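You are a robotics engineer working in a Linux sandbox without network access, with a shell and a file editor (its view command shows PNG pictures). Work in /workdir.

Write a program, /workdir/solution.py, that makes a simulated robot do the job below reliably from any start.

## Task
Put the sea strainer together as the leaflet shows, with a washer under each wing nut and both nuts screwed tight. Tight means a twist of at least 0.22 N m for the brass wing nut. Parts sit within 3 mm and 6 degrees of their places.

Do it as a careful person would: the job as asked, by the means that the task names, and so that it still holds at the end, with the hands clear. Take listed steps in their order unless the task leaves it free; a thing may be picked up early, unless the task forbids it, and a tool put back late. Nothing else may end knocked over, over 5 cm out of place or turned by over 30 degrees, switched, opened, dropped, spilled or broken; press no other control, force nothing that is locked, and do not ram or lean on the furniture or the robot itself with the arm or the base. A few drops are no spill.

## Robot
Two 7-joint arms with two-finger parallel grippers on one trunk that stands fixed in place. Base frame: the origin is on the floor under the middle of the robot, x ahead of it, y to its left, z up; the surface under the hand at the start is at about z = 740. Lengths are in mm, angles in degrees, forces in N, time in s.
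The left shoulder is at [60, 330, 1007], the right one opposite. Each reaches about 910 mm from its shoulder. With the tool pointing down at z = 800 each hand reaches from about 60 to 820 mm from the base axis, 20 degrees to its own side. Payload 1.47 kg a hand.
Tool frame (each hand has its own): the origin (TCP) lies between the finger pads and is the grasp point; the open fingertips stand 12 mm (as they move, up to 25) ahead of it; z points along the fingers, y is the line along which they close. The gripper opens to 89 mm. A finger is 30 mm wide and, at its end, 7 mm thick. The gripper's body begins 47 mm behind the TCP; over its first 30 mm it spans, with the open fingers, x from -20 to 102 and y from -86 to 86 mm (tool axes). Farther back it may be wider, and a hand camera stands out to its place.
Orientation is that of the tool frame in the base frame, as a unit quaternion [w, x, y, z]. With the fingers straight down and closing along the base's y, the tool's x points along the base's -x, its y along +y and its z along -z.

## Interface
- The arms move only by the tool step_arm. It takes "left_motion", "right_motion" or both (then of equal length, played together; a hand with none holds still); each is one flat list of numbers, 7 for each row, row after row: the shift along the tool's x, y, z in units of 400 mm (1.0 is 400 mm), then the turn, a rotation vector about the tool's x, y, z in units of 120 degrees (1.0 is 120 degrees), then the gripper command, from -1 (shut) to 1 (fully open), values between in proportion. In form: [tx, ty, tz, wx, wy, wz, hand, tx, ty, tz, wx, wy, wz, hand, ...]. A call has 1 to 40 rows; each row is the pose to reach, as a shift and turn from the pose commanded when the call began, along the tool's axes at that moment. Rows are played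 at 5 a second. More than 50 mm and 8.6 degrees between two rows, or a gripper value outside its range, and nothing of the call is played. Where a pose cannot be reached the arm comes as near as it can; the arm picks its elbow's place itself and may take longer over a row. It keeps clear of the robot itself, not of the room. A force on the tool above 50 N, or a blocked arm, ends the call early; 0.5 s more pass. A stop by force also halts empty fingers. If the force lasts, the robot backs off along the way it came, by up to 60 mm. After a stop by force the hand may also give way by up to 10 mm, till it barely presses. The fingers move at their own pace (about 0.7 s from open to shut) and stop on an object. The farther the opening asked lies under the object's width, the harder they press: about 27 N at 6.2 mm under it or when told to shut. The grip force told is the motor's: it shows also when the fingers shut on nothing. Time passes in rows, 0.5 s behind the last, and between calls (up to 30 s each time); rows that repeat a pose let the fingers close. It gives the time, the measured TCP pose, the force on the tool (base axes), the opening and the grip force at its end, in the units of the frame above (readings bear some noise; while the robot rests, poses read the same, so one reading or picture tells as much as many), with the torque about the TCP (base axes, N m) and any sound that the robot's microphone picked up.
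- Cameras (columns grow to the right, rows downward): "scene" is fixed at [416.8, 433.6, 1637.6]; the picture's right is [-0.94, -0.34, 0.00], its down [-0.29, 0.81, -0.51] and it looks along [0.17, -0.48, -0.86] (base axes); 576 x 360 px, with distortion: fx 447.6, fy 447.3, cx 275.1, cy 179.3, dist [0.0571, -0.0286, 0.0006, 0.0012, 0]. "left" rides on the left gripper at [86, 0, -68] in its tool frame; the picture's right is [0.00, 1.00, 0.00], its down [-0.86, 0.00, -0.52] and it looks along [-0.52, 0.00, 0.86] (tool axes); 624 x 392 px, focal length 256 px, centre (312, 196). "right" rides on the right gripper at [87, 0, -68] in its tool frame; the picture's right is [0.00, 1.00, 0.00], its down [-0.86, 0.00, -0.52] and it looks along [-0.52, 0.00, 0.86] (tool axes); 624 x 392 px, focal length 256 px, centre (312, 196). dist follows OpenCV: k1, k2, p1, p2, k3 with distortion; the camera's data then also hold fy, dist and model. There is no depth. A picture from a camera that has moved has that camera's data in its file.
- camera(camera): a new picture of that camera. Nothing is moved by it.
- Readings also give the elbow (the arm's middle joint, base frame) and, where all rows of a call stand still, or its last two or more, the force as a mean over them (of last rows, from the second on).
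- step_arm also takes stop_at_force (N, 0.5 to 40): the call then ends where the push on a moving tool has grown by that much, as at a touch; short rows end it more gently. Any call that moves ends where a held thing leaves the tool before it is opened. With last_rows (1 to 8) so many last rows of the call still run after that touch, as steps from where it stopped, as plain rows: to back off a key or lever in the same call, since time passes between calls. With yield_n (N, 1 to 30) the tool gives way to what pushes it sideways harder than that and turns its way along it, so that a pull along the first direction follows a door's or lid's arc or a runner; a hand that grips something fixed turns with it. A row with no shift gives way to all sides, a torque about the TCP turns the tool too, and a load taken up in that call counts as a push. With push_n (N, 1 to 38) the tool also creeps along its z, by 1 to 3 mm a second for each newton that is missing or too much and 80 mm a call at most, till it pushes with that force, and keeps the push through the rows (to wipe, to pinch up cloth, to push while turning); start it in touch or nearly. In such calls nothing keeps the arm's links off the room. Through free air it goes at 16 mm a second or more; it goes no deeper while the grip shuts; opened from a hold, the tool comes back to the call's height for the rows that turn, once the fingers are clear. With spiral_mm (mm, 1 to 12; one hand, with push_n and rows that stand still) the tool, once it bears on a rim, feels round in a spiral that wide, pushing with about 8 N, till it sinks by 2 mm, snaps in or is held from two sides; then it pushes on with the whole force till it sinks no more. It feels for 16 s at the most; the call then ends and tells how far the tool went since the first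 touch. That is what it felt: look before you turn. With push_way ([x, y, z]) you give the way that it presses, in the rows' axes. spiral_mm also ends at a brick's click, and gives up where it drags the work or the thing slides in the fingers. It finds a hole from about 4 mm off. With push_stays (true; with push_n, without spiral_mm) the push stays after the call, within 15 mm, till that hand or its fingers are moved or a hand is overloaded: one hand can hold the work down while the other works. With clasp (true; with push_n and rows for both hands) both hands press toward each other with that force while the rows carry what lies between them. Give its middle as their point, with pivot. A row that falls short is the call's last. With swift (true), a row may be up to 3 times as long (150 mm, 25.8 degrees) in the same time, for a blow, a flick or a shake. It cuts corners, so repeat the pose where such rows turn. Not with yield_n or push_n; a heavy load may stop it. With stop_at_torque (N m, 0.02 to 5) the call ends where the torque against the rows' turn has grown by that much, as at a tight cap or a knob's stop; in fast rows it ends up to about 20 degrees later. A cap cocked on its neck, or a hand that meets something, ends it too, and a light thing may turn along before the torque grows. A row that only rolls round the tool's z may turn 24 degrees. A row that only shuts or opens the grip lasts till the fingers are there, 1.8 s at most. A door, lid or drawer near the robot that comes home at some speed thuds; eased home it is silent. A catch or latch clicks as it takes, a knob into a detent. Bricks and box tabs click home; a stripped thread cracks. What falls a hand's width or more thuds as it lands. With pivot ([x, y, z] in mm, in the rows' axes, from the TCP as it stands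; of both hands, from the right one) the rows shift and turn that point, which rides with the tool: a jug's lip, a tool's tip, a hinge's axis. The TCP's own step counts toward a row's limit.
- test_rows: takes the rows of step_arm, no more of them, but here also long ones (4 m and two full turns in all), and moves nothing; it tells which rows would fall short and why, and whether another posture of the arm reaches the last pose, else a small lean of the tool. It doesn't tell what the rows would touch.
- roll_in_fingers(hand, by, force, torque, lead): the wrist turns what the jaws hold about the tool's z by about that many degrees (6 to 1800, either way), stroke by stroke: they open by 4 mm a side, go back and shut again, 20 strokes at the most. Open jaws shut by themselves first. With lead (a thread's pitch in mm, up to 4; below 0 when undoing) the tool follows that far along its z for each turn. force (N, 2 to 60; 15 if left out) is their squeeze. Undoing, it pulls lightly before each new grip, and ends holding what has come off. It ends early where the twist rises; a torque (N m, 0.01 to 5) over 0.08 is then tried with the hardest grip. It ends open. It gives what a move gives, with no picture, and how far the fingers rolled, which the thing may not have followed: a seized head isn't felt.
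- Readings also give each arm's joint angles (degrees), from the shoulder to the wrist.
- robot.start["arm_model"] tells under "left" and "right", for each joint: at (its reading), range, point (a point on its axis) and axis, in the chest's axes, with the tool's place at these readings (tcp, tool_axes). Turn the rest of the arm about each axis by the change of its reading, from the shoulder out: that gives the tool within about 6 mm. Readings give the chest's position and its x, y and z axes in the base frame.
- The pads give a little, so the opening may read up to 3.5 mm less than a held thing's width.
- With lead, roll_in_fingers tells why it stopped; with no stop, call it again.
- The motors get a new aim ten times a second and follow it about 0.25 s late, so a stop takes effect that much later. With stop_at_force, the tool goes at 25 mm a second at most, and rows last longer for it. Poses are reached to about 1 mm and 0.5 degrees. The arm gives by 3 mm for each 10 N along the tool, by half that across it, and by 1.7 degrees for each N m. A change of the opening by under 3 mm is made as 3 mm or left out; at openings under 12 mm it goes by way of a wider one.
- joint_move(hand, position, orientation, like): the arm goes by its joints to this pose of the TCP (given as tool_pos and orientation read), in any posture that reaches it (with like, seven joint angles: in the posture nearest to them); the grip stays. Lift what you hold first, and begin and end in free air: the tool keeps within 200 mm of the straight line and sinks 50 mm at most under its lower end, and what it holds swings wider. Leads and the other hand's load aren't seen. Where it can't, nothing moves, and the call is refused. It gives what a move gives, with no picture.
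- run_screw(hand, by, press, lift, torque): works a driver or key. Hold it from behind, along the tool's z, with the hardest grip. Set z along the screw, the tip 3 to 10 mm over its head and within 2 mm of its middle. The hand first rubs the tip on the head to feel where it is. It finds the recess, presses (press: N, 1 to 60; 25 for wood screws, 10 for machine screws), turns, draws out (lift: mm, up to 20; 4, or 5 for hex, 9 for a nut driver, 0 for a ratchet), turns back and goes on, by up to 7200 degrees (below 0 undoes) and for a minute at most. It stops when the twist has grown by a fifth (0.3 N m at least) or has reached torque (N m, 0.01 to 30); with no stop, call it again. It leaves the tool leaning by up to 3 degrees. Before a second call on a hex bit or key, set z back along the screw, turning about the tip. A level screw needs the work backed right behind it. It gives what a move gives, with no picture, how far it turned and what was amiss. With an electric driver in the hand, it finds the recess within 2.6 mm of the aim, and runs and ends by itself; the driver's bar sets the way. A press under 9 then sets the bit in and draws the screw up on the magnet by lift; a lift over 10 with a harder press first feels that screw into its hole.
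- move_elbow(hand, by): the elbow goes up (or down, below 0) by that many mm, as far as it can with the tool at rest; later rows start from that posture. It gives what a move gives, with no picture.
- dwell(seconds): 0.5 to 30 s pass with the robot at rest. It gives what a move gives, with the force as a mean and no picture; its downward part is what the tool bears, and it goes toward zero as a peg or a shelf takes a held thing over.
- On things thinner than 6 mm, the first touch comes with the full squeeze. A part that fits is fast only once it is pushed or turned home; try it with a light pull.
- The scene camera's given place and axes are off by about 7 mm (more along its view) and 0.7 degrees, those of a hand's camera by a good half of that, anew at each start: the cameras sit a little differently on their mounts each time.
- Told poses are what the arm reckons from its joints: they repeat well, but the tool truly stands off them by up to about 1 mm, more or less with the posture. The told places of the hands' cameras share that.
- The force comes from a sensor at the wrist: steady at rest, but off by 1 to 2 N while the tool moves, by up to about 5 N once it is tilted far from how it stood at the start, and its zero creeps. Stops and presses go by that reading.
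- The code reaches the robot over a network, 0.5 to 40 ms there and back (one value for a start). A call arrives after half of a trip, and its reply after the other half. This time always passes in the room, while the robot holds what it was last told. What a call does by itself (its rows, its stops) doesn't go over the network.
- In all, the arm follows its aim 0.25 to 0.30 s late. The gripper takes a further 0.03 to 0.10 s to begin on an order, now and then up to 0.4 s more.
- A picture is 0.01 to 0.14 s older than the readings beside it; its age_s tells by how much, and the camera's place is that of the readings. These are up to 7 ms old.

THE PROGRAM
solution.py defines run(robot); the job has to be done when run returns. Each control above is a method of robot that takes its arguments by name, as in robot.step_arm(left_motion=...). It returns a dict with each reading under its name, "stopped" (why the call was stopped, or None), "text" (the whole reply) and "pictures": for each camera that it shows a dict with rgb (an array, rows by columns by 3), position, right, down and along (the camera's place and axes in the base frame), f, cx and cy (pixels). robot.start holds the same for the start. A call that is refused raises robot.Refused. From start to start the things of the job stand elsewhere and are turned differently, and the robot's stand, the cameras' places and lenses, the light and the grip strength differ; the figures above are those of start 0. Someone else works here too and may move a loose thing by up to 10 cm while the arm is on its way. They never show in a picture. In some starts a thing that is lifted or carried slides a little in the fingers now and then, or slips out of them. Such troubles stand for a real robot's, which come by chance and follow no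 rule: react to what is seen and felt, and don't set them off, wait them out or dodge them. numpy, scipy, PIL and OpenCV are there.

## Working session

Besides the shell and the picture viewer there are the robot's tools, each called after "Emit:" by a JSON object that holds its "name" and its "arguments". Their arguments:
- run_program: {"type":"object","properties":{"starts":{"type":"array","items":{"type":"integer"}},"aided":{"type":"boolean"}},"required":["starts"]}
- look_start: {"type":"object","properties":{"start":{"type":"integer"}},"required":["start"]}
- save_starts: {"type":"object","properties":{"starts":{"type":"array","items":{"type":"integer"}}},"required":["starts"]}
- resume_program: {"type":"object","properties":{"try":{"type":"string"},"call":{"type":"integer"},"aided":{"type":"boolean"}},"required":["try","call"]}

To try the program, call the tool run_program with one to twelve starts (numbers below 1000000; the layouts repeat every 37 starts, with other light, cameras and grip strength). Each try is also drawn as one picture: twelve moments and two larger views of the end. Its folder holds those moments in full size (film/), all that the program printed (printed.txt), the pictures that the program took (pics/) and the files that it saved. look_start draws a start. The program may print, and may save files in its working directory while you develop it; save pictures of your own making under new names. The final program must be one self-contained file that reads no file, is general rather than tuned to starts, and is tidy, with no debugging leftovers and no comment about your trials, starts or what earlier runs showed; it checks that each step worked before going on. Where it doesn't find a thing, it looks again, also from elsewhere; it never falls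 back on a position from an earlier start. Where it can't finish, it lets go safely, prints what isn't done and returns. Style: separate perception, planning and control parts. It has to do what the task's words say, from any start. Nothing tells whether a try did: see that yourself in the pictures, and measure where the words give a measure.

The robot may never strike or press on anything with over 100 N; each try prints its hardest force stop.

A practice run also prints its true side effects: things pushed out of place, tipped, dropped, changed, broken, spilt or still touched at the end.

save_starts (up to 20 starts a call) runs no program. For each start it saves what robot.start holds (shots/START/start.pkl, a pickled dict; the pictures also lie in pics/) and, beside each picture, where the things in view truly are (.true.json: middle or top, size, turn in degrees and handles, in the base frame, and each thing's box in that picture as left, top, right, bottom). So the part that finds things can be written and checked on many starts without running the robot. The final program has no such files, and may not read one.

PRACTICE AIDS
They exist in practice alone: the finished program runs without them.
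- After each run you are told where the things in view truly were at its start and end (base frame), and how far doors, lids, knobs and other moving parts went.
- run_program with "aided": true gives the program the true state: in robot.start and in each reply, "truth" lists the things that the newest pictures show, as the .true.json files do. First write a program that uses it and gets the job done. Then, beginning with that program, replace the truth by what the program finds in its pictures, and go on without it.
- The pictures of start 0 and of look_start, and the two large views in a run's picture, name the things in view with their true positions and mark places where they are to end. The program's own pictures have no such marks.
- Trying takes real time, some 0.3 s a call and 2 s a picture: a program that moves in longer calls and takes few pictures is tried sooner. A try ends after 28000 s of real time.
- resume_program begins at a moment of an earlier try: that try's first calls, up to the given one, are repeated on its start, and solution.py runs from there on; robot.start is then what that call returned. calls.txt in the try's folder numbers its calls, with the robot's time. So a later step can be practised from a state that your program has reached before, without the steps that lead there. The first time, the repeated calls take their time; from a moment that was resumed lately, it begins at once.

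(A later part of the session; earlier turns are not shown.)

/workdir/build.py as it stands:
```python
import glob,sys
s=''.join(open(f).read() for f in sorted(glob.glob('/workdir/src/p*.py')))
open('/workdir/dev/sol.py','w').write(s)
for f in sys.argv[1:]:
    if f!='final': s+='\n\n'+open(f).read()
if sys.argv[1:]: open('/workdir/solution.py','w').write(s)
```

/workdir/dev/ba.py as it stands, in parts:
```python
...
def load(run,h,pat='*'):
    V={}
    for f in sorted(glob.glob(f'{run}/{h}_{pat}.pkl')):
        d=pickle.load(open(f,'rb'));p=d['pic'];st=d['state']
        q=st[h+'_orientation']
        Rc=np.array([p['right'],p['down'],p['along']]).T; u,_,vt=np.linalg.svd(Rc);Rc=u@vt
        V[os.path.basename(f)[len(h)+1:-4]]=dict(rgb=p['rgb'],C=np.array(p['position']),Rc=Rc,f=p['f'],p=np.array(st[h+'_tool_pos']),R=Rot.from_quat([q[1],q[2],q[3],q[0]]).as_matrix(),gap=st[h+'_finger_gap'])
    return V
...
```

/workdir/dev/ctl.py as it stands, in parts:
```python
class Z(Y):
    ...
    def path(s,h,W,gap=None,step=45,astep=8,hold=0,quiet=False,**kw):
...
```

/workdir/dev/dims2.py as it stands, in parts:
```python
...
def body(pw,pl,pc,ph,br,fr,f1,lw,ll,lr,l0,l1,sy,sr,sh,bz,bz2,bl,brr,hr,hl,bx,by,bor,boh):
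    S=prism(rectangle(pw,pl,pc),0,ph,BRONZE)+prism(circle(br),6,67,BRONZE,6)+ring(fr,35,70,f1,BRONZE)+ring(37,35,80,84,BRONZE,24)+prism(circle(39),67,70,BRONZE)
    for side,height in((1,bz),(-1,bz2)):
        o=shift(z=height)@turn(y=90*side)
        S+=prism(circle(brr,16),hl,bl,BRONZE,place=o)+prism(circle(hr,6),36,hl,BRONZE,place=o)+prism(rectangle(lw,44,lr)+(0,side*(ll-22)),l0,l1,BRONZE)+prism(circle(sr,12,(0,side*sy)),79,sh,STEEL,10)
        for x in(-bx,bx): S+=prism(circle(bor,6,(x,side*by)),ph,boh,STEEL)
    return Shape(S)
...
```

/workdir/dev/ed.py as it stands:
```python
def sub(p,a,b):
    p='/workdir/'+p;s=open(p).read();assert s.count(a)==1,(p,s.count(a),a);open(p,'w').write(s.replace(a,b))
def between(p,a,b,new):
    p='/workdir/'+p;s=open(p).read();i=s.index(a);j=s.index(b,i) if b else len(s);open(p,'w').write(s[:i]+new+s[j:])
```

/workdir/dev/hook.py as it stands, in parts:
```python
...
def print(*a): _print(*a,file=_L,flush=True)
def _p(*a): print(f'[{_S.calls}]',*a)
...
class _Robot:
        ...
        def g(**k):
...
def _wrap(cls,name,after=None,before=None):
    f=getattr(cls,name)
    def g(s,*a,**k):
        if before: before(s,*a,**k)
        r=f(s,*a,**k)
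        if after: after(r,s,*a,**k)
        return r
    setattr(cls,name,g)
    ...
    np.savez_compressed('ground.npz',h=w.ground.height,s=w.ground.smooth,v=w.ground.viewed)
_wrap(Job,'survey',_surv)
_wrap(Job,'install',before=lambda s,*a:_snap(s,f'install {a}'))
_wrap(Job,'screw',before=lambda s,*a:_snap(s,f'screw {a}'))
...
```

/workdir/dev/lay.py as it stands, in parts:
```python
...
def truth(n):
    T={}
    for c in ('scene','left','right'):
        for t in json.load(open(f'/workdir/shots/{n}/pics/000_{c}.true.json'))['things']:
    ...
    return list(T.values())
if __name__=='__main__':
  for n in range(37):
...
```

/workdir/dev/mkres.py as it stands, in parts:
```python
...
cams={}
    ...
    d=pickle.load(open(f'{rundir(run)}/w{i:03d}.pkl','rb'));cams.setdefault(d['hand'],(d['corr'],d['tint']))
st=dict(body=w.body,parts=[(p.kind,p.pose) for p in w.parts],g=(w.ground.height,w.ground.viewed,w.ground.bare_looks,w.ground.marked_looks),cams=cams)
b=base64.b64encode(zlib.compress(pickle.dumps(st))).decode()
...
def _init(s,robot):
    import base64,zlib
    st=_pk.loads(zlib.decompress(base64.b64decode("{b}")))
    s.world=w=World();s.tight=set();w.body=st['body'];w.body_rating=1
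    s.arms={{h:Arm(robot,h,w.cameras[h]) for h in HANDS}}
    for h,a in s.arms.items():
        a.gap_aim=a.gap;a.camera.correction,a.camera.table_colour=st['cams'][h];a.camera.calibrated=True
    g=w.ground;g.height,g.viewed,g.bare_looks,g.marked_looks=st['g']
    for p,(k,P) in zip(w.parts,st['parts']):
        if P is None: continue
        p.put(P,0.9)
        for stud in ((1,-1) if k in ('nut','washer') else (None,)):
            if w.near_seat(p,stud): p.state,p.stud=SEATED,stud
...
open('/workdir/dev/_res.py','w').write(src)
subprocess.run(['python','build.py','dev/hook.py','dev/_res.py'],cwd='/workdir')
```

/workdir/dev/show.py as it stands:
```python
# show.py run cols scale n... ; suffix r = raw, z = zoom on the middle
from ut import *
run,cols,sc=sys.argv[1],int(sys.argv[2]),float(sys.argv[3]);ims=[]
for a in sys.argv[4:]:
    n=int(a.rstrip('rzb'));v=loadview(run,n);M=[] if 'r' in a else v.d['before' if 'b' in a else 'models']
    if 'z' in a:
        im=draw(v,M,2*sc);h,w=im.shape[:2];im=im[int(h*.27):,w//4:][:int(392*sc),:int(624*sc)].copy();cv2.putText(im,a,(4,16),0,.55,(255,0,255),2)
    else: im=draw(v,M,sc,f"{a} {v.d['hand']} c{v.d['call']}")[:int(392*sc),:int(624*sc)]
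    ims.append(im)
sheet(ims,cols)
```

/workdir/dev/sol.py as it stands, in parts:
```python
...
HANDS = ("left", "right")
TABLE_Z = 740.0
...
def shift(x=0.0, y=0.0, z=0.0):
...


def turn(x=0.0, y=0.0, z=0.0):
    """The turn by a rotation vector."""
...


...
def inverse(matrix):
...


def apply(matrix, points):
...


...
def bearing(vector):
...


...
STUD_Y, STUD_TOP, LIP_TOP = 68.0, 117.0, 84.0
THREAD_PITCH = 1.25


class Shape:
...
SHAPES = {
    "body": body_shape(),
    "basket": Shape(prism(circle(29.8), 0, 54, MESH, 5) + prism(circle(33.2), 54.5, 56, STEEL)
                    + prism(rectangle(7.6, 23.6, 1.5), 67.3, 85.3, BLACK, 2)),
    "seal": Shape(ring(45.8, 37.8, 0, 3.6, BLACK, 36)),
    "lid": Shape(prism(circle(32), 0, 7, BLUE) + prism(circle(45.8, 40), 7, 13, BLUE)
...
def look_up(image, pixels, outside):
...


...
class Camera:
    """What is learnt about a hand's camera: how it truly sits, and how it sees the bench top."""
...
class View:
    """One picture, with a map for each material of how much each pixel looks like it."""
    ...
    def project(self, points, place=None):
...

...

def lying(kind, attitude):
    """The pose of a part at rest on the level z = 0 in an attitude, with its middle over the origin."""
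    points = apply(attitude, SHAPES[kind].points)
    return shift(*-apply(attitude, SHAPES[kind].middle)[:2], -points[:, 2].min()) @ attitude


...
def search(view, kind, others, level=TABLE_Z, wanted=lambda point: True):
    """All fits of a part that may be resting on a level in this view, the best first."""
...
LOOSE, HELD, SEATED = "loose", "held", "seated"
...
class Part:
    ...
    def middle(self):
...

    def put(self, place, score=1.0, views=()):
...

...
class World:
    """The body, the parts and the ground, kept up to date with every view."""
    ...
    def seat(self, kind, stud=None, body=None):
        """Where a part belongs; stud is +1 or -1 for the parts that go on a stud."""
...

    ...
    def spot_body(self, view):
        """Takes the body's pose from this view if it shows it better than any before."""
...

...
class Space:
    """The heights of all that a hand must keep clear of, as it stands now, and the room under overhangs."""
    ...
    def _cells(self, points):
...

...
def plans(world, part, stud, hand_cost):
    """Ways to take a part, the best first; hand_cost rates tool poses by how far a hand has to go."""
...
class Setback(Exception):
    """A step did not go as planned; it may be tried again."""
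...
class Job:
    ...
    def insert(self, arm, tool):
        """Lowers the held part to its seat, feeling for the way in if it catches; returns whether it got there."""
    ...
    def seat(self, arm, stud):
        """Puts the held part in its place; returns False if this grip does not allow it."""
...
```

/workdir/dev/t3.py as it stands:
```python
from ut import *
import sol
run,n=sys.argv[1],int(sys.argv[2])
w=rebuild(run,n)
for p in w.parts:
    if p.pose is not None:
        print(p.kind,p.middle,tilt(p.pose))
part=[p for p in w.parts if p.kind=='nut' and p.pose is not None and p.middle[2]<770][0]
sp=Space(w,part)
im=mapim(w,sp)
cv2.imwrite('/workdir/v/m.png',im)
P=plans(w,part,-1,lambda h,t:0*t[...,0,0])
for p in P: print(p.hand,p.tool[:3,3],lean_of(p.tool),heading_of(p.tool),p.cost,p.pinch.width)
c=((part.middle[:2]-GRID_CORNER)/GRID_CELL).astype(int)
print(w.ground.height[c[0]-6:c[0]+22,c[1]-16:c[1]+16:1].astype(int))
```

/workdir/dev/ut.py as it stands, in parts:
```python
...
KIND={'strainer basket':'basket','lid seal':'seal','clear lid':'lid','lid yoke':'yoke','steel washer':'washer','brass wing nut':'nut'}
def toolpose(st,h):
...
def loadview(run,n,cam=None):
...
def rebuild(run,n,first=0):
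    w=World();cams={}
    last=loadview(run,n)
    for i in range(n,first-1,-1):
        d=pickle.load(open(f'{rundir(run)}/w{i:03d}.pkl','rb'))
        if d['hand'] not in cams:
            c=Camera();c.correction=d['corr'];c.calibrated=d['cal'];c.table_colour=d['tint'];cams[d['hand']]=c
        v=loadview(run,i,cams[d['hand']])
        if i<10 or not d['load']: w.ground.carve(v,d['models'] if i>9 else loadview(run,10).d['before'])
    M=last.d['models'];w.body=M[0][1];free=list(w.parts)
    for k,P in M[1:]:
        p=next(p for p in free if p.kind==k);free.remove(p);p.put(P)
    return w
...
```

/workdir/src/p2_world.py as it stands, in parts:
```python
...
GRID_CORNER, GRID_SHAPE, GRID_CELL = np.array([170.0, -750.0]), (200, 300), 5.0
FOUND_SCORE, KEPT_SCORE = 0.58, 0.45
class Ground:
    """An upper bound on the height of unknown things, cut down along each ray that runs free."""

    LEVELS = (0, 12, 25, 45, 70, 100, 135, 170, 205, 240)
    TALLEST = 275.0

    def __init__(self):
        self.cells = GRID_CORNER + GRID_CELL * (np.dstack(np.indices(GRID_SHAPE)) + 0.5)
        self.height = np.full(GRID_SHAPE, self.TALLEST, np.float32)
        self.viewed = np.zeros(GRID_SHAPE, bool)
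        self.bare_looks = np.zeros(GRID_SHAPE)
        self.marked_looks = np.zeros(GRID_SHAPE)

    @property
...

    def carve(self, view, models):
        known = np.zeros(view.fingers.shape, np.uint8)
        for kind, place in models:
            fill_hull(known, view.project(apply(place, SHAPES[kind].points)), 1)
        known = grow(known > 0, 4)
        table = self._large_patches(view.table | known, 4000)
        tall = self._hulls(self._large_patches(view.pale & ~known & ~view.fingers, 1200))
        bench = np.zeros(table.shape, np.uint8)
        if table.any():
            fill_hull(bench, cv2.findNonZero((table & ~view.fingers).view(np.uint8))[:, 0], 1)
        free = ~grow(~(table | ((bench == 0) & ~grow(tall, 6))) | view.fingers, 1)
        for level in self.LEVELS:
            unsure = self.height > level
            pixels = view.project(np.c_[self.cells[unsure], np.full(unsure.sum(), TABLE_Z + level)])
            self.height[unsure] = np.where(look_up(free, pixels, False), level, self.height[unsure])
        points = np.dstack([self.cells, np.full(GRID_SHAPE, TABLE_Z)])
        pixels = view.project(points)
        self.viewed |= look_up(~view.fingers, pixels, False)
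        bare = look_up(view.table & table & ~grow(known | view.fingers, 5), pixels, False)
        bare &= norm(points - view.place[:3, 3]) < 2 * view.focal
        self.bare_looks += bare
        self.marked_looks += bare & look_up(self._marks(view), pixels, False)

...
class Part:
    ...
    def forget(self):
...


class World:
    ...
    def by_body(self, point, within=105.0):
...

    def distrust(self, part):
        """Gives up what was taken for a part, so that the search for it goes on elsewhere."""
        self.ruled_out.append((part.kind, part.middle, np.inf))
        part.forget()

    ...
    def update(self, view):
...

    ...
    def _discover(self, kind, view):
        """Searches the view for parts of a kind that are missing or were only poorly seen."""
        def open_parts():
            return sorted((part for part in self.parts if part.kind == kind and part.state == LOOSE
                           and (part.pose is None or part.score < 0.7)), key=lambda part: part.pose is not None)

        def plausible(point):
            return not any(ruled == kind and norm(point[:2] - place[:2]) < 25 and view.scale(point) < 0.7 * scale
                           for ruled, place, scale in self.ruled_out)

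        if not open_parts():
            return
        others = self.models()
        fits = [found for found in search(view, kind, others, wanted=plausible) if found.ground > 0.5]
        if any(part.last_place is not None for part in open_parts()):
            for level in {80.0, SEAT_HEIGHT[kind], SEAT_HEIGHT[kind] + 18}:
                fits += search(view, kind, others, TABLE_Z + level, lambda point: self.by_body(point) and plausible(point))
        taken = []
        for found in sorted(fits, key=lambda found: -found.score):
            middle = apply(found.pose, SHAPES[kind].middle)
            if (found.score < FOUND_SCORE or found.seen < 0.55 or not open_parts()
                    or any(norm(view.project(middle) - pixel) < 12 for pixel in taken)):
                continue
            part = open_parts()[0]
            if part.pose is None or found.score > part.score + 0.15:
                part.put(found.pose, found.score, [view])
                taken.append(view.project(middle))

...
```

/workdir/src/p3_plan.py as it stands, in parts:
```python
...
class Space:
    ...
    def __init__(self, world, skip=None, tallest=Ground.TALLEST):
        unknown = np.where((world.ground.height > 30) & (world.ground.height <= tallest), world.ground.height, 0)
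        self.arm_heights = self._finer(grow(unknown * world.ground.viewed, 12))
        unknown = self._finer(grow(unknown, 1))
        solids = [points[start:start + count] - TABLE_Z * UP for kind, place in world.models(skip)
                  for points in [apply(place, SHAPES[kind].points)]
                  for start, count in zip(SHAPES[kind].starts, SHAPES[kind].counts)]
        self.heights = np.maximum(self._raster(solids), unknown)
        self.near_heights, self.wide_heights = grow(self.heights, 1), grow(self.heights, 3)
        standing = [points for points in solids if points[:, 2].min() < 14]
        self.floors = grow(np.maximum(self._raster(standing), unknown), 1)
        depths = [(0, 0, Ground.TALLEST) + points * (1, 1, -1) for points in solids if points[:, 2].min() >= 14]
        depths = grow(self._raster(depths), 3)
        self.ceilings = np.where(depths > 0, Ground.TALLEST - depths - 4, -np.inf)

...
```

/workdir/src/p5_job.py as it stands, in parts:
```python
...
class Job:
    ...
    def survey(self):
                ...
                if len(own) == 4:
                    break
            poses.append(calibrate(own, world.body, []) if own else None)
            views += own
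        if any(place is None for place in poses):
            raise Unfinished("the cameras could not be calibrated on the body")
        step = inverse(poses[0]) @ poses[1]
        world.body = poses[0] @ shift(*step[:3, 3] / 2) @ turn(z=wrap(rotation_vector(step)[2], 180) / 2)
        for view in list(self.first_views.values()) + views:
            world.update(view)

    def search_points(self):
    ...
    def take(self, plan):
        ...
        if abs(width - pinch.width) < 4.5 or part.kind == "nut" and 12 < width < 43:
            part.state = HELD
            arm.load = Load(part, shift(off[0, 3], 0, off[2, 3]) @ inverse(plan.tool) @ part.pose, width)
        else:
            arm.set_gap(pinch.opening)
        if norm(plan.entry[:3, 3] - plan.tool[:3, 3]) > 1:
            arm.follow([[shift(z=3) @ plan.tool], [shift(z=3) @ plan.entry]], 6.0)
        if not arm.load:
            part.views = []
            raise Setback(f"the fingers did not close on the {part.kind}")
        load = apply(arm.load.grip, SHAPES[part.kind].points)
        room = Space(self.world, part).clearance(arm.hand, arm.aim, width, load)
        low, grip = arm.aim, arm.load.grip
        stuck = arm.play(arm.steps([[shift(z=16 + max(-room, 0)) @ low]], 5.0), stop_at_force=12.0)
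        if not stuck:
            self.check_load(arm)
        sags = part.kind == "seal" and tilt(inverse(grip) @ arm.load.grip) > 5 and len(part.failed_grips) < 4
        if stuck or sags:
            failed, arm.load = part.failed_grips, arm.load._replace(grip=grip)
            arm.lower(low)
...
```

View /workdir/v/m.png

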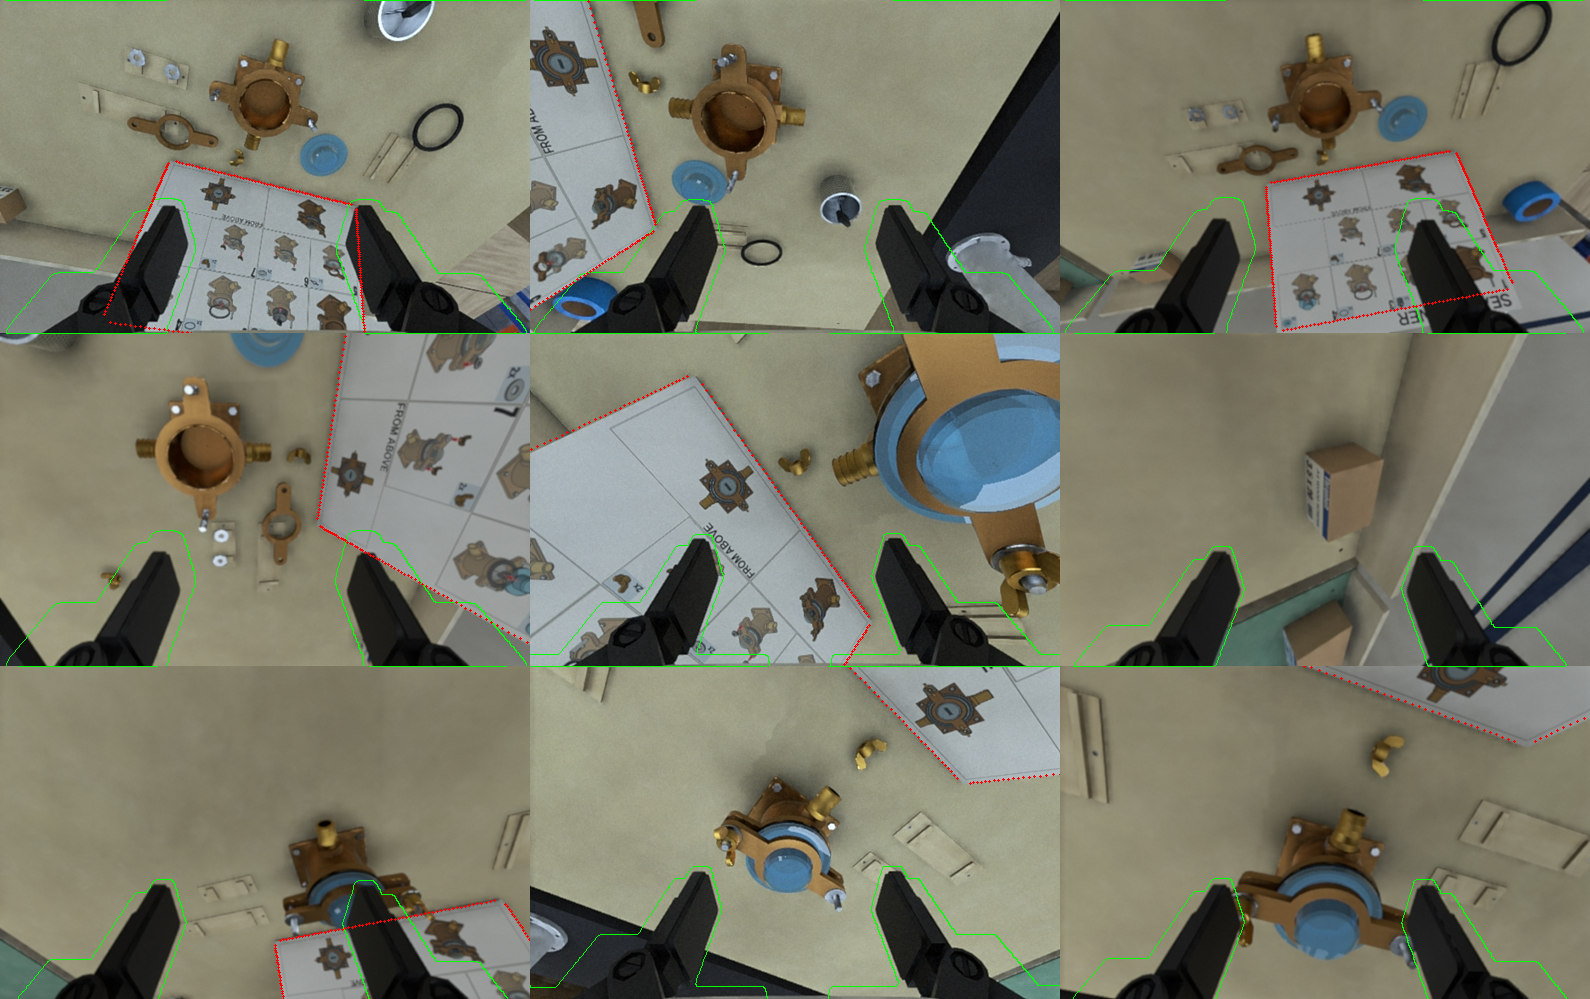

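```bash
cd /workdir; python - <<'E'
import sys; sys.path.insert(0,'dev')
from ed import *
sub('src/p0_base.py','''THREAD_PITCH = 1.25
''','''THREAD_PITCH = 1.25
LEAFLET_WIDTH, LEAFLET_LENGTH, LEAFLET_SLOPE, LEAFLET_THICKNESS = 420.0, 297.0, 60.0, 4.0
''')
sub('src/p1_see.py','''def lying(kind, attitude):''','''def leaflet_rim(inset):
    """Points that far inside the leaflet's foot and sides, in the frame of its foot's middle."""
    half = LEAFLET_WIDTH / 2 - inset
    points = [(inset, y, 0) for y in np.linspace(-185, 185, 8)] + [(x, y, 0) for x in (40, 90, 140) for y in (half, -half)]
    return apply(shift(z=LEAFLET_THICKNESS) @ turn(y=-LEAFLET_SLOPE), points)


def find_leaflet(views):
    """The pose of the leaflet's foot, x pointing behind it; None if the views do not show it well."""
    votes = [np.where(view.fingers, 0, view.pale.astype(int) - view.table) for view in views]

    def agreement(spots, yaw, inset):
        inside, outside = (spots[:, None] + apply(turn(z=yaw), leaflet_rim(side * inset)) for side in (1, -1))
        return np.array([look_up(vote, view.project(inside), 0) - look_up(vote, view.project(outside), 0)
                         for view, vote in zip(views, votes)])

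    spot, yaw = np.array([600.0, 0.0, TABLE_Z]), 0.0
    for step, count, swivel in ((24.0, 17, 10.5), (10.0, 4, 3.0), (4.0, 4, 1.0)):
        offsets = np.arange(-count, count + 1)
        spots = spot + step * np.array(list(itertools.product(offsets, offsets, [0])))
        yaws = yaw + swivel * offsets
        totals = np.array([agreement(spots, turned, step).sum((0, 2)) for turned in yaws])
        best = np.unravel_index(totals.argmax(), totals.shape)
        yaw, spot = yaws[best[0]], spots[best[1]]
    pairs = agreement(spot[None], yaw, 8.0)
    return shift(*spot) @ turn(z=yaw) if (pairs == 2).sum() > 20 + 5 * (pairs < 0).sum() else None


def lying(kind, attitude):''')
E
python build.py; cd dev; cat > t4.py <<'E'
from ut import *
import sol
seen=set()
for d in sorted(glob.glob('/workdir/runs/03*'))[::-1]:
    r=os.path.basename(d)
    if not os.path.exists(d+'/w011.pkl') or r[4:] in seen: continue
    seen.add(r[4:])
    vs=[loadview(r,n) for n in range(10)];last={}
    for n in range(10,60):
        try: v=loadview(r,n)
        except FileNotFoundError: break
        last.setdefault(v.d['hand'],v.camera)
        if len(last)==2: break
    for v in vs:
        if v.d['hand'] in last: v.camera=last[v.d['hand']]
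    t=time.time();P=find_leaflet(vs);B=loadview(r,10).d['before'][0][1]
    if P is None: print(r,None);continue
    votes=[np.where(v.fingers,0,v.pale.astype(int)-v.table) for v in vs]
    pr=np.array([look_up(vo,v.project(apply(P,leaflet_rim(8))),0)-look_up(vo,v.project(apply(P,leaflet_rim(-8))),0) for v,vo in zip(vs,votes)])
    print(r,'body',B[:2,3],'%.1f'%bearing(B[:3,0]),'leaf',P[:2,3],'%.1f'%bearing(P[:3,0]),'rel',(inverse(B)@P)[:2,3],[(pr==k).sum() for k in (2,1,0,-1,-2)],'%.1fs'%(time.time()-t))
E
python t4.py
```

```text
034_start129 body [569.8 -90.9] 0.1 leaf [ 798. -112.] 2.0 rel [228.1 -21.3] [np.int64(75), np.int64(2), np.int64(63), np.int64(0), np.int64(0)] 0.6s
034_start128 body [569.6   9.1] -0.1 leaf [814.  80.] -5.5 rel [244.3  71.1] [np.int64(67), np.int64(0), np.int64(73), np.int64(0), np.int64(0)] 0.5s
034_start127 body [570.1 -39. ] 0.0 leaf [800. -48.] -3.0 rel [229.9  -9.1] [np.int64(66), np.int64(6), np.int64(68), np.int64(0), np.int64(0)] 0.5s
034_start126 body [569.9  60.1] -0.0 leaf [798.  88.] 7.0 rel [228.1  28.1] [np.int64(66), np.int64(4), np.int64(70), np.int64(0), np.int64(0)] 0.5s
034_start125 body [569.9 -39.4] -0.0 leaf [788.  36.] -11.5 rel [218.1  75.6] [np.int64(71), np.int64(2), np.int64(67), np.int64(0), np.int64(0)] 0.5s
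034_start124 body [570.   59.4] -0.1 leaf [750. 126.] 0.0 rel [179.9  66.8] [np.int64(70), np.int64(3), np.int64(66), np.int64(1), np.int64(0)] 0.5s
034_start123 body [569.4 111.5] -0.1 leaf [772.  68.] 10.5 rel [202.7 -43.1] [np.int64(68), np.int64(3), np.int64(69), np.int64(0), np.int64(0)] 0.5s
034_start122 body [619.9 -40.9] 0.0 leaf [ 850. -162.] 5.5 rel [ 230.1 -121.2] [np.int64(61), np.int64(5), np.int64(74), np.int64(0), np.int64(0)] 0.5s
034_start121 body [570.2   9.4] -0.0 leaf [772. 110.] 1.0 rel [201.8 100.7] [np.int64(64), np.int64(2), np.int64(74), np.int64(0), np.int64(0)] 0.5s
034_start119 body [570.6 -90.7] 0.1 leaf [ 802. -172.] 2.0 rel [231.3 -81.7] [np.int64(64), np.int64(9), np.int64(67), np.int64(0), np.int64(0)] 0.5s
034_start117 body [569.6  10.1] 0.0 leaf [772. -40.] -1.0 rel [202.3 -50.1] [np.int64(66), np.int64(4), np.int64(70), np.int64(0), np.int64(0)] 0.5s
034_start111 body [619.7 -39.8] 0.1 leaf [850. -38.] -2.0 rel [230.3   1.3] [np.int64(74), np.int64(2), np.int64(64), np.int64(0), np.int64(0)] 0.5s
033_start9 body [620.1 -39.7] 0.1 leaf [856.  54.] 6.5 rel [236.1  93.1] [np.int64(62), np.int64(4), np.int64(74), np.int64(0), np.int64(0)] 0.5s
033_start7 body [569.9  10. ] -0.1 leaf [808.  64.] -2.0 rel [238.   54.2] [np.int64(72), np.int64(3), np.int64(65), np.int64(0), np.int64(0)] 0.5s
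033_start5 body [620.  -40.4] 0.2 leaf [820.  72.] 1.0 rel [200.3 111.8] [np.int64(60), np.int64(4), np.int64(76), np.int64(0), np.int64(0)] 0.5s
033_start4 body [670.2 -94.8] -0.4 leaf [888.  10.] 3.0 rel [217.1 106.3] [np.int64(71), np.int64(3), np.int64(66), np.int64(0), np.int64(0)] 0.5s
033_start34 body [620.8 109.7] 0.0 leaf [826. 120.] 0.0 rel [205.2  10.3] [np.int64(68), np.int64(4), np.int64(68), np.int64(0), np.int64(0)] 0.5s
033_start26 body [570.2  10.2] 0.1 leaf [796. -90.] -2.0 rel [ 225.6 -100.6] [np.int64(65), np.int64(3), np.int64(72), np.int64(0), np.int64(0)] 0.5s
032_start2 body [570.  -40.6] 0.1 leaf [796.  -6.] -10.5 rel [226.1  34.1] [np.int64(69), np.int64(2), np.int64(69), np.int64(0), np.int64(0)] 0.5s
031_start1 body [731.   -9.2] 179.9 leaf [490. -10.] 179.5 rel [241.    1.3] [np.int64(42), np.int64(3), np.int64(95), np.int64(0), np.int64(0)] 0.5s
030_start3 body [570.3  10.3] 0.0 leaf [778.   0.] -3.0 rel [207.7 -10.4] [np.int64(72), np.int64(2), np.int64(66), np.int64(0), np.int64(0)] 0.6s
```

```bash
cd /workdir/dev; sed -n '/Trying again: no hand/,/lost nut v116/p' ../runs/034_start124/log.txt | cut -c1-170 | head -30; python show.py 034_start124 3 0.85 73 74b 82 83 96 97 102 103 104 105 107 110
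```

```text
Trying again: no hand got a good way to the nut.
[341]   lost nut v74 [628.7  65.  850.5]
[370]   study nut
[377]   lost nut v84 [669.3  21.  826.7]
[380]   study nut
[385]   lost nut v86 [ 949.4 -415.8  748.5]
[423]   lost nut v97 [589.4 142.7 867.1]
[427]   lost nut v98 [648.9  98.7 828.7]
[449] take v105 left [625.9  91.3 845.4] hd-143 ln0 DETOUR w27 e0 c316 sc0.38 [625.5  91.8 827.3] tl82 | err[ 55.5 -36.2 -25.7] tl0 dyaw5.0
[452]   closed 0.0 18.6 z 845.0 F [-0.4  0.4  0. ]
Trying again: the fingers did not close on the nut.
[460] take v107 left [628.2  86.8 845.8] hd-137 ln8 DETOUR w28 e0 c336 sc0.54 [627.3  86.2 827.3] tl66 | err[ 57.3 -41.8 -25.7] tl0 dyaw11.2
[463]   closed 0.0 16.4 z 846.0 F [-0.4  0.4  0.1]
Trying again: the fingers did not close on the nut.
[474] take v110 left [632.1  79.3 852.7] hd159 ln25 DETOUR w39 e0 c139 sc0.46 [627.   82.  829.4] tl53 | err[ 57.  -46.  -23.6] tl0 dyaw22.3
[477]   closed 0.0 20.0 z 852.4 F [-0.2 -0.4  0. ]
Trying again: the fingers did not close on the nut.
[485] take v112 left [630.7  79.6 853.9] hd165 ln25 DETOUR w39 e0 c160 sc0.45 [626.1  81.5 829.8] tl42 | err[ 56.1 -46.5 -23.2] tl0 dyaw28.1
[488]   closed 0.0 20.2 z 853.7 F [-0.5 -0.5 -0.2]
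Trying again: the fingers did not close on the nut.
[505]   lost nut v116 [623.3  80.5 827.7]
```

View /workdir/v/m.png

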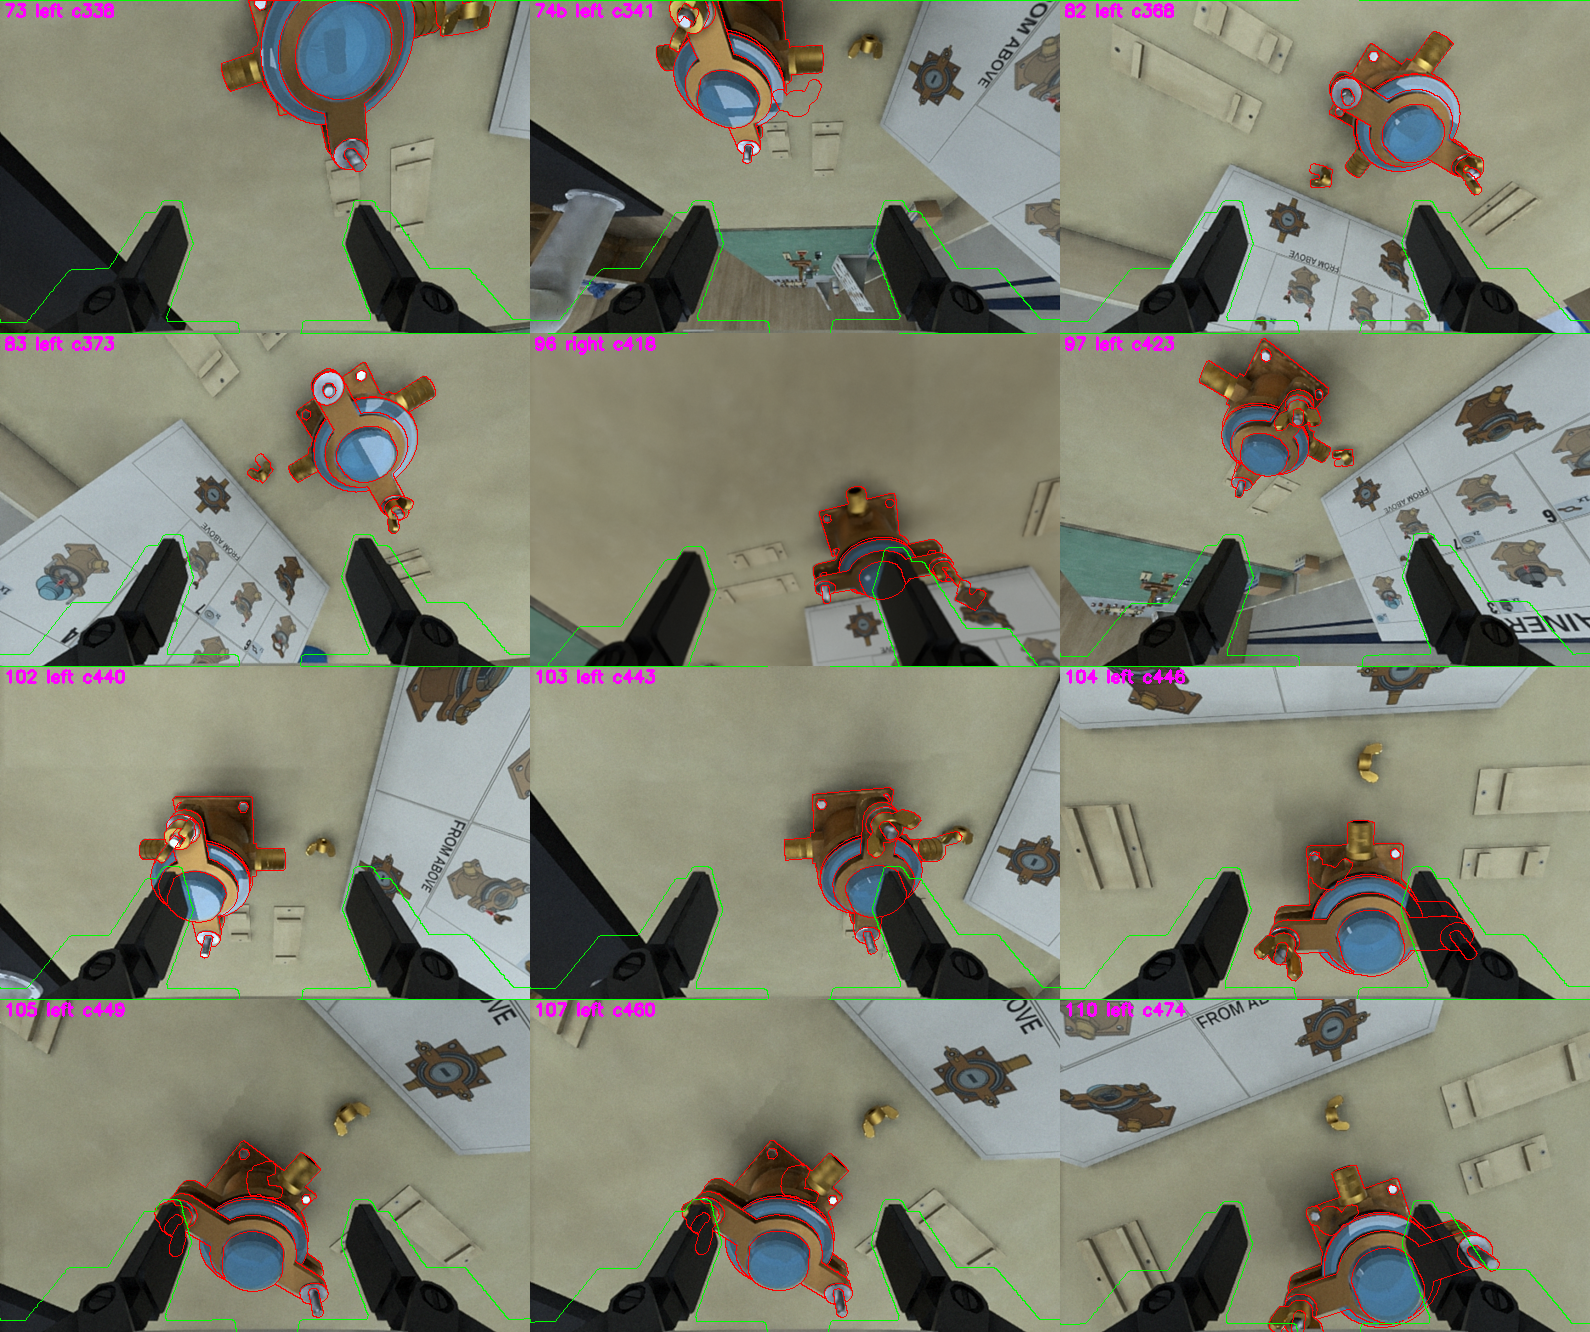

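```bash
cd /workdir; python - <<'E'
import sys; sys.path.insert(0,'dev')
from ed import *
sub('src/p2_world.py','''        self.viewed = np.zeros(GRID_SHAPE, bool)
''','''        self.viewed = np.zeros(GRID_SHAPE, bool)
        self.leaflet = np.zeros(GRID_SHAPE, bool)
''')
sub('src/p2_world.py','''    def carve(self, view, models):''','''    def add_leaflet(self, foot):
        """Sets the heights where the leaflet leans; no later view changes them."""
        behind, aside = np.moveaxis((self.cells - foot[:2, 3]) @ foot[:2, :2], -1, 0)
        slope = np.radians(LEAFLET_SLOPE)
        self.leaflet = (behind > -3) & (behind < LEAFLET_LENGTH * np.cos(slope) + 12) & (abs(aside) < LEAFLET_WIDTH / 2 + 6)
        self.height[self.leaflet] = np.clip(behind * np.tan(slope) + 10, self.LOW + 1, self.TALLEST)[self.leaflet]
        self.viewed |= self.leaflet

    def carve(self, view, models):''')
sub('src/p2_world.py','''    TALLEST = 275.0
''','''    LOW, TALLEST = 30.0, 275.0
''')
sub('src/p2_world.py','unsure = self.height > level','unsure = (self.height > level) & ~self.leaflet')
sub('src/p3_plan.py','''        unknown = np.where((world.ground.height > 30) & (world.ground.height <= tallest), world.ground.height, 0)''','''        unknown = np.where((world.ground.height > Ground.LOW) & (world.ground.height <= tallest), world.ground.height, 0)''')
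sub('src/p2_world.py','''    def distrust(self, part):''','''    def over_body(self, point, kind):
        """Whether a part with its middle there could lie on top of the body."""
        x, y, _ = apply(inverse(self.body), point)
        beyond = min(np.hypot(x, y) - 48, np.hypot(x, max(abs(y) - STUD_Y, 0)) - 12)
        return beyond < max(SHAPES[kind].radius - 20, 3)

    def distrust(self, part):''')
sub('src/p2_world.py','''                fits += search(view, kind, others, TABLE_Z + level, lambda point: self.by_body(point) and plausible(point))''','''                fits += search(view, kind, others, TABLE_Z + level,
                               lambda point: self.over_body(point, kind) and plausible(point))''')
sub('src/p5_job.py','''        for view in list(self.first_views.values()) + views:
            world.update(view)
''','''        views = list(self.first_views.values()) + views
        leaflet = find_leaflet(views)
        if leaflet is not None:
            world.ground.add_leaflet(leaflet)
        for view in views:
            world.update(view)
''')
sub('src/p5_job.py','''            part.views = []
            raise Setback(f"the fingers did not close''','''            part.views = []
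            if part.score < FOUND_SCORE:
                part.forget()
            raise Setback(f"the fingers did not close''')
sub('dev/ut.py','''    M=last.d['models'];''','''    vs=[loadview(run,i) for i in range(10)]
    for v in vs: v.camera=cams.get(v.d['hand'],v.camera)
    L=find_leaflet(vs);w.leaf=L
    if L is not None: w.ground.add_leaflet(L)
    M=last.d['models'];''')
sub('dev/mkres.py',"w.ground.marked_looks)","w.ground.marked_looks,w.ground.leaflet)")
sub('dev/mkres.py',"g.marked_looks=st","g.marked_looks,g.leaflet=st")
sub('dev/hook.py',"_wrap(Job,'survey',_surv)","_wrap(Job,'survey',_surv)\n_wrap(Ground,'add_leaflet',lambda r,s,f:_p('leaflet',f[:2,3],'%.1f'%bearing(f[:3,0])))")
E
python build.py; cd dev; sed -i '/^c=/,$d' t3.py; python t3.py 034_start124 66; cat t2.py; cat t1.py | head -40
```

```text
yoke [570.1  59.7 835. ] 0.17805565594139483
lid [570.1  59.7 834.4] 0.17805565594139483
basket [570.1  59.6 796.6] 0.17805565594139483
seal [570.1  59.6 821.8] 0.17805565594139483
nut [570.2 127.7 851.9] 0.17805565594139483
nut [706.   44.1 748.9] 89.9159837473658
washer [570.1  -8.3 840. ] 0.17805565594139483
washer [570.2 127.7 839.6] 0.17805565594139483
left [704.8  44.3 768.4] 16.000000000199826 173.43977787030235 315.9352906750796 21.616289320945338
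left [704.9  43.3 768.3] 16.000000000199826 -171.56022212969765 323.0151169692118 26.86231073866535
right [704.8  44.3 768.4] 16.000000000199826 173.43977787030235 326.8955536926506 21.616289320945338
right [704.9  43.3 768.3] 16.000000000199826 -171.56022212969765 328.8528028292325 26.86231073866535
left [704.7  43.9 768.3] 16.000000000199826 158.43977787030235 329.5606642284957 26.855970332243842
left [705.6  42.1 768.1] 16.000000000199826 -156.56022212969768 329.5973674407091 31.164794112283207
right [705.6  42.1 768.1] 16.000000000199826 -156.56022212969768 332.9803958032817 31.164794112283207
right [704.7  43.9 768.3] 16.000000000199826 158.43977787030235 347.37059975068576 26.855970332243842
left [707.5  42.9 767.1] 8.000000000407683 23.439777870302336 362.7853280144005 31.164794112283207
left [704.2  43.3 768.1] 16.000000000199826 143.43977787030235 367.2719940943598 31.159113206990042
left [706.6  42.5 766.8] 8.103207011311657e-05 23.439777870302336 376.3161914284253 31.164794112283207
from ut import *
import sol
kind=sys.argv[1];N=int(sys.argv[2])
w=World();w.ground.height[:]=0;w.ground.viewed[:]=True;w.ground.bare_looks[:]=1
rng=np.random.default_rng(1)
res=[]
im=np.full((600,600,3),255,np.uint8)
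for n in range(N):
    w.body=shift(rng.choice([570,620,670]),rng.uniform(-90,110),740)
    for p in w.parts:
        p.pose=None
        if p.kind in('basket','seal','lid','yoke'): p.put(w.seat(p.kind));p.state=SEATED
    part=next(p for p in w.parts if p.kind==kind)
    while True:
        off=rng.uniform(-140,140,2);R=RESTING[kind][rng.integers(len(RESTING[kind]))]
        P=shift(*(w.body[:2,3]+off),740)@R;pts=apply(inverse(w.body)@P,SHAPES[kind].points)
        hit=((abs(pts[:,0])<46)&(abs(pts[:,1])<56))|((pts[:,0]<0)&(pts[:,0]>-83)&(abs(pts[:,1])<12)&(pts[:,2]>17))
        if not hit.any() and norm(off)<140: break
    part.put(P);t=time.time()
    pl=plans(w,part,1,lambda h,t:0);ok=bool(pl)
    res.append((norm(off),ok,time.time()-t))
    cv2.circle(im,(int(300-2*off[1]),int(300-2*off[0])),5,(0,0,255) if not ok else (0,160,0) if pl[0].cost<200 else (255,150,0),-1)
for s,c in zip(SHAPES['body'].starts,SHAPES['body'].counts):
    q=SHAPES['body'].points[s:s+c];cv2.polylines(im,[cv2.convexHull((300-2*q[:,1::-1]).astype(np.int32))],True,(0,0,0))
cv2.imwrite('/workdir/v/m.png',im);r=np.array(res);print(r[:,1].mean(),r[:,2].mean(),r[:,2].max())
from ut import *
from lay import truth
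ims=[]
for n in map(int,sys.argv[1:]):
    s=pickle.load(open(f'shots/{n}/start.pkl','rb'));T=truth(n)
    for h in HANDS:
        t0=time.time();v=View(s['pictures'][h],Camera(),toolpose(s,h),s[h+'_finger_gap']);M=[];o=f'{n} {h[0]} '
        for k,c in(('body',1),('yoke',1),('lid',1),('basket',1),('seal',1),('nut',2),('washer',2)):
            for i,f in enumerate(search(v,k,M)):
                p=mid(k,f.pose);e=min([norm(p[:2]-t['centre'][:2]) for t in T if KIND.get(t['name'])==k] or [0])
                if f.score>.25 or e<20: o+=f" {k[:2]}{'' if e<20 else '!!'} {f.score:.2f}/{f.seen:.1f}"
                if i<c and f.score>.45 and f.seen>.3: M.append((k,f.pose))
        print(o,'t%.1f'%(time.time()-t0));ims.append(draw(v,M,1,f'{n}{h}'))
sheet(ims[:12],3)
```

View /workdir/v/m.png

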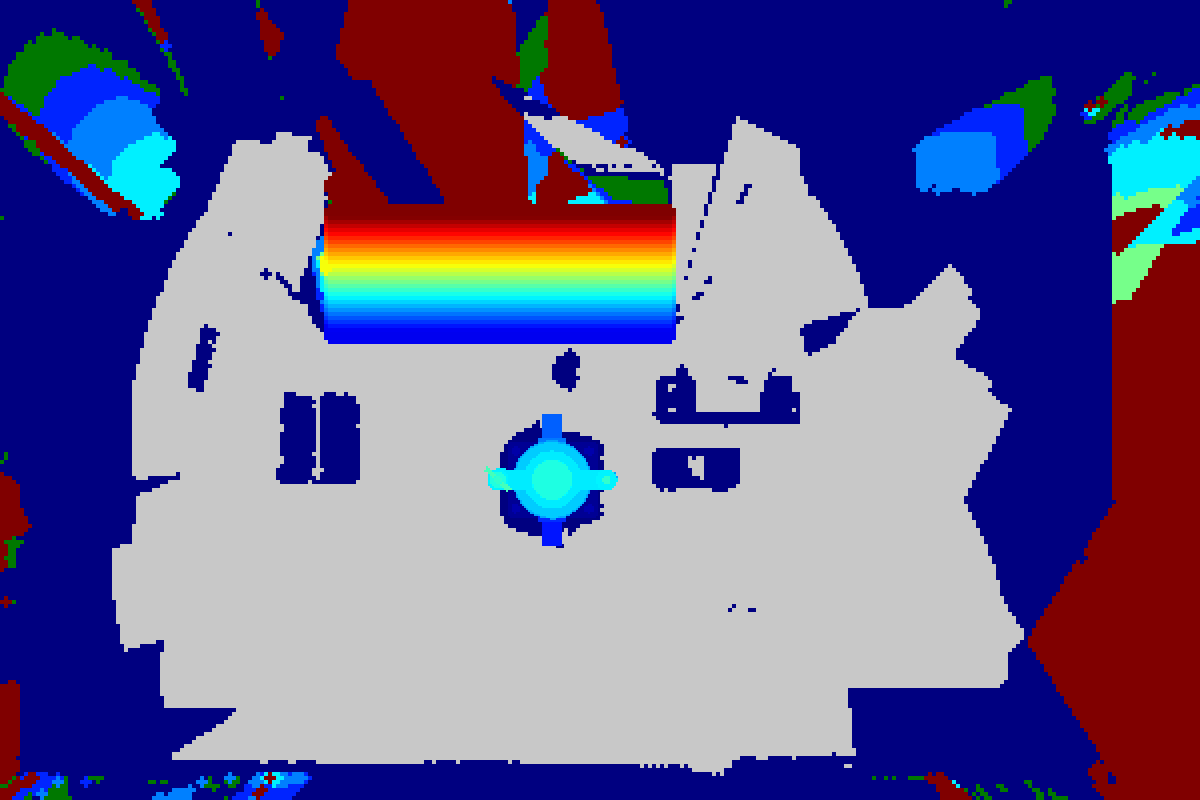

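```bash
cd /workdir/dev; cat lay.py | head -20; nproc; cat > t5.py <<'E'
from ut import *
import sol,os
os.chdir('/workdir')
from lay import truth
from multiprocessing import Pool
cv2.setNumThreads(1)
ORDER=['basket','seal','lid','yoke','washer','nut']
def build(L,rng):
    T=truth(L);w=World();w.ground.height[:]=0;w.ground.viewed[:]=True;w.ground.bare_looks[:]=1
    s=pickle.load(open(f'shots/{L}/start.pkl','rb'))
    vs=[View(s['pictures'][h],Camera(),toolpose(s,h),s[h+'_finger_gap']) for h in HANDS]
    for v in vs: w.spot_body(v)
    w.ground.height[:]=0
    w.body=shift(*w.body[:2,3],740)@turn(z=bearing(w.body[:3,0]))
    w.leaf=find_leaflet(vs)
    if w.leaf is None: w.leaf=w.body@shift(220,0,0)
    w.ground.add_leaflet(w.leaf)
    free=list(w.parts)
    for t in T:
        k=KIND.get(t['name'])
        p=next((p for p in free if p.kind==k),None)
        if p is None: continue
        free.remove(p)
        R=lying(k,turn(x=90) if k=='nut' and t['tilt']>45 else turn())
        yaw=t['yaw']-(90 if k in('yoke','basket') else 0)
        P=shift(*t['centre'][:2],740+(8 if k=='washer' else 0))@turn(z=yaw)@R
        p.put(P)
    return w
def job(L):
    rng=np.random.default_rng(L);w=build(L,rng);out=[]
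    for part in sorted(w.parts,key=lambda p:ORDER.index(p.kind)):
        if part.pose is None: continue
        home=part.pose;sp=Space(w,part);stud=1 if part.kind in('nut','washer') else None
        for n in range(7):
            for _ in range(200):
                a=rng.uniform(0,360);d=rng.uniform(40,100) if n else 0
                P=shift(*(turn(z=a)[:3,0]*d))@home
                if n: P=shift(z=740-apply(P,SHAPES[part.kind].points)[:,2].min())@P
                pts=apply(P,SHAPES[part.kind].points)
                if not n or look_up(sp.wide_heights,sp._cells(pts),0).max()==0: break
            part.put(P);pl=plans(w,part,stud,lambda h,t:0)
            out.append((L,part.kind,n,part.middle[:2].round(),(part.middle[:2]-w.body[:2,3]).round(),apply(inverse(w.leaf),part.middle)[:2].round(),round(pl[0].cost) if pl else None))
        part.put(home)
        if stud is None: part.put(w.seat(part.kind));part.state=SEATED
    return out
if __name__=='__main__':
    R=sum(Pool(os.cpu_count()).map(job,range(37)),[])
    pickle.dump(R,open('/tmp/mc.pkl','wb'))
    for k in ORDER:
        r=[x for x in R if x[1]==k];print(k,len(r),'none',sum(x[-1] is None for x in r),'at home none',[x[0] for x in r if x[-1] is None and x[2]==0],'poor',sum(x[-1] is not None and x[-1]>250 for x in r))
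    for x in R:
        if x[-1] is None: print(*x)
E
time OMP_NUM_THREADS=1 OPENBLAS_NUM_THREADS=1 python t5.py
```

```text
import json,glob,numpy as np
def truth(n):
    T={}
    for c in ('scene','left','right'):
        for t in json.load(open(f'/workdir/shots/{n}/pics/000_{c}.true.json'))['things']:
            T[(t['name'],tuple(t.get('centre',t.get('top',[0]))))]=t
    return list(T.values())
if __name__=='__main__':
  for n in range(37):
    T=truth(n);s=f'{n:2d} '
    for k in ['basket','seal','clear','yoke','washer','nut','leaflet']:
        for t in T:
            if k in t['name']:
                c=t['centre'];s+=f"{k[0:2]}({c[0]:.0f},{c[1]:.0f}"+(f",{t['yaw']:.0f}" if k in('yoke','nut','leaflet') else '')+(f"/{t['tilt']}" if t['tilt'] not in(0,90) else '')+') '
    print(s)
2
basket 259 none 0 at home none [] poor 0
seal 259 none 11 at home none [4, 15] poor 0
lid 259 none 0 at home none [] poor 0
yoke 259 none 0 at home none [] poor 0
washer 518 none 0 at home none [] poor 0
nut 518 none 4 at home none [1, 5] poor 29
1 nut 0 [525.  95.] [-208.   99.] [ -13. -100.] None
4 seal 0 [620. 217.] [-56. 315.] [ 55. 162.] None
4 seal 1 [637. 178.] [-39. 275.] [ 24. 133.] None
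4 seal 3 [644. 303.] [-32. 400.] [144. 170.] None
4 seal 4 [570. 230.] [-106.  327.] [ 50. 214.] None
5 nut 0 [ 910. -233.] [ 287. -189.] [  67. -189.] None
5 nut 2 [ 879. -296.] [ 256. -252.] [  37. -252.] None
5 nut 6 [ 986. -294.] [ 363. -250.] [ 143. -249.] None
15 seal 0 [621. 365.] [ 53. 312.] [93. 45.] None
15 seal 1 [578. 311.] [ 11. 257.] [28. 69.] None
15 seal 2 [542. 314.] [-25. 260.] [ 20. 104.] None
15 seal 3 [618. 409.] [ 50. 356.] [134.  61.] None
15 seal 4 [663. 429.] [ 96. 376.] [167.  24.] None
15 seal 5 [593. 395.] [ 26. 342.] [113.  80.] None
15 seal 6 [623. 416.] [ 55. 362.] [142.  58.] None
real	1m24.514s
user	2m38.968s
sys	0m0.163s
```

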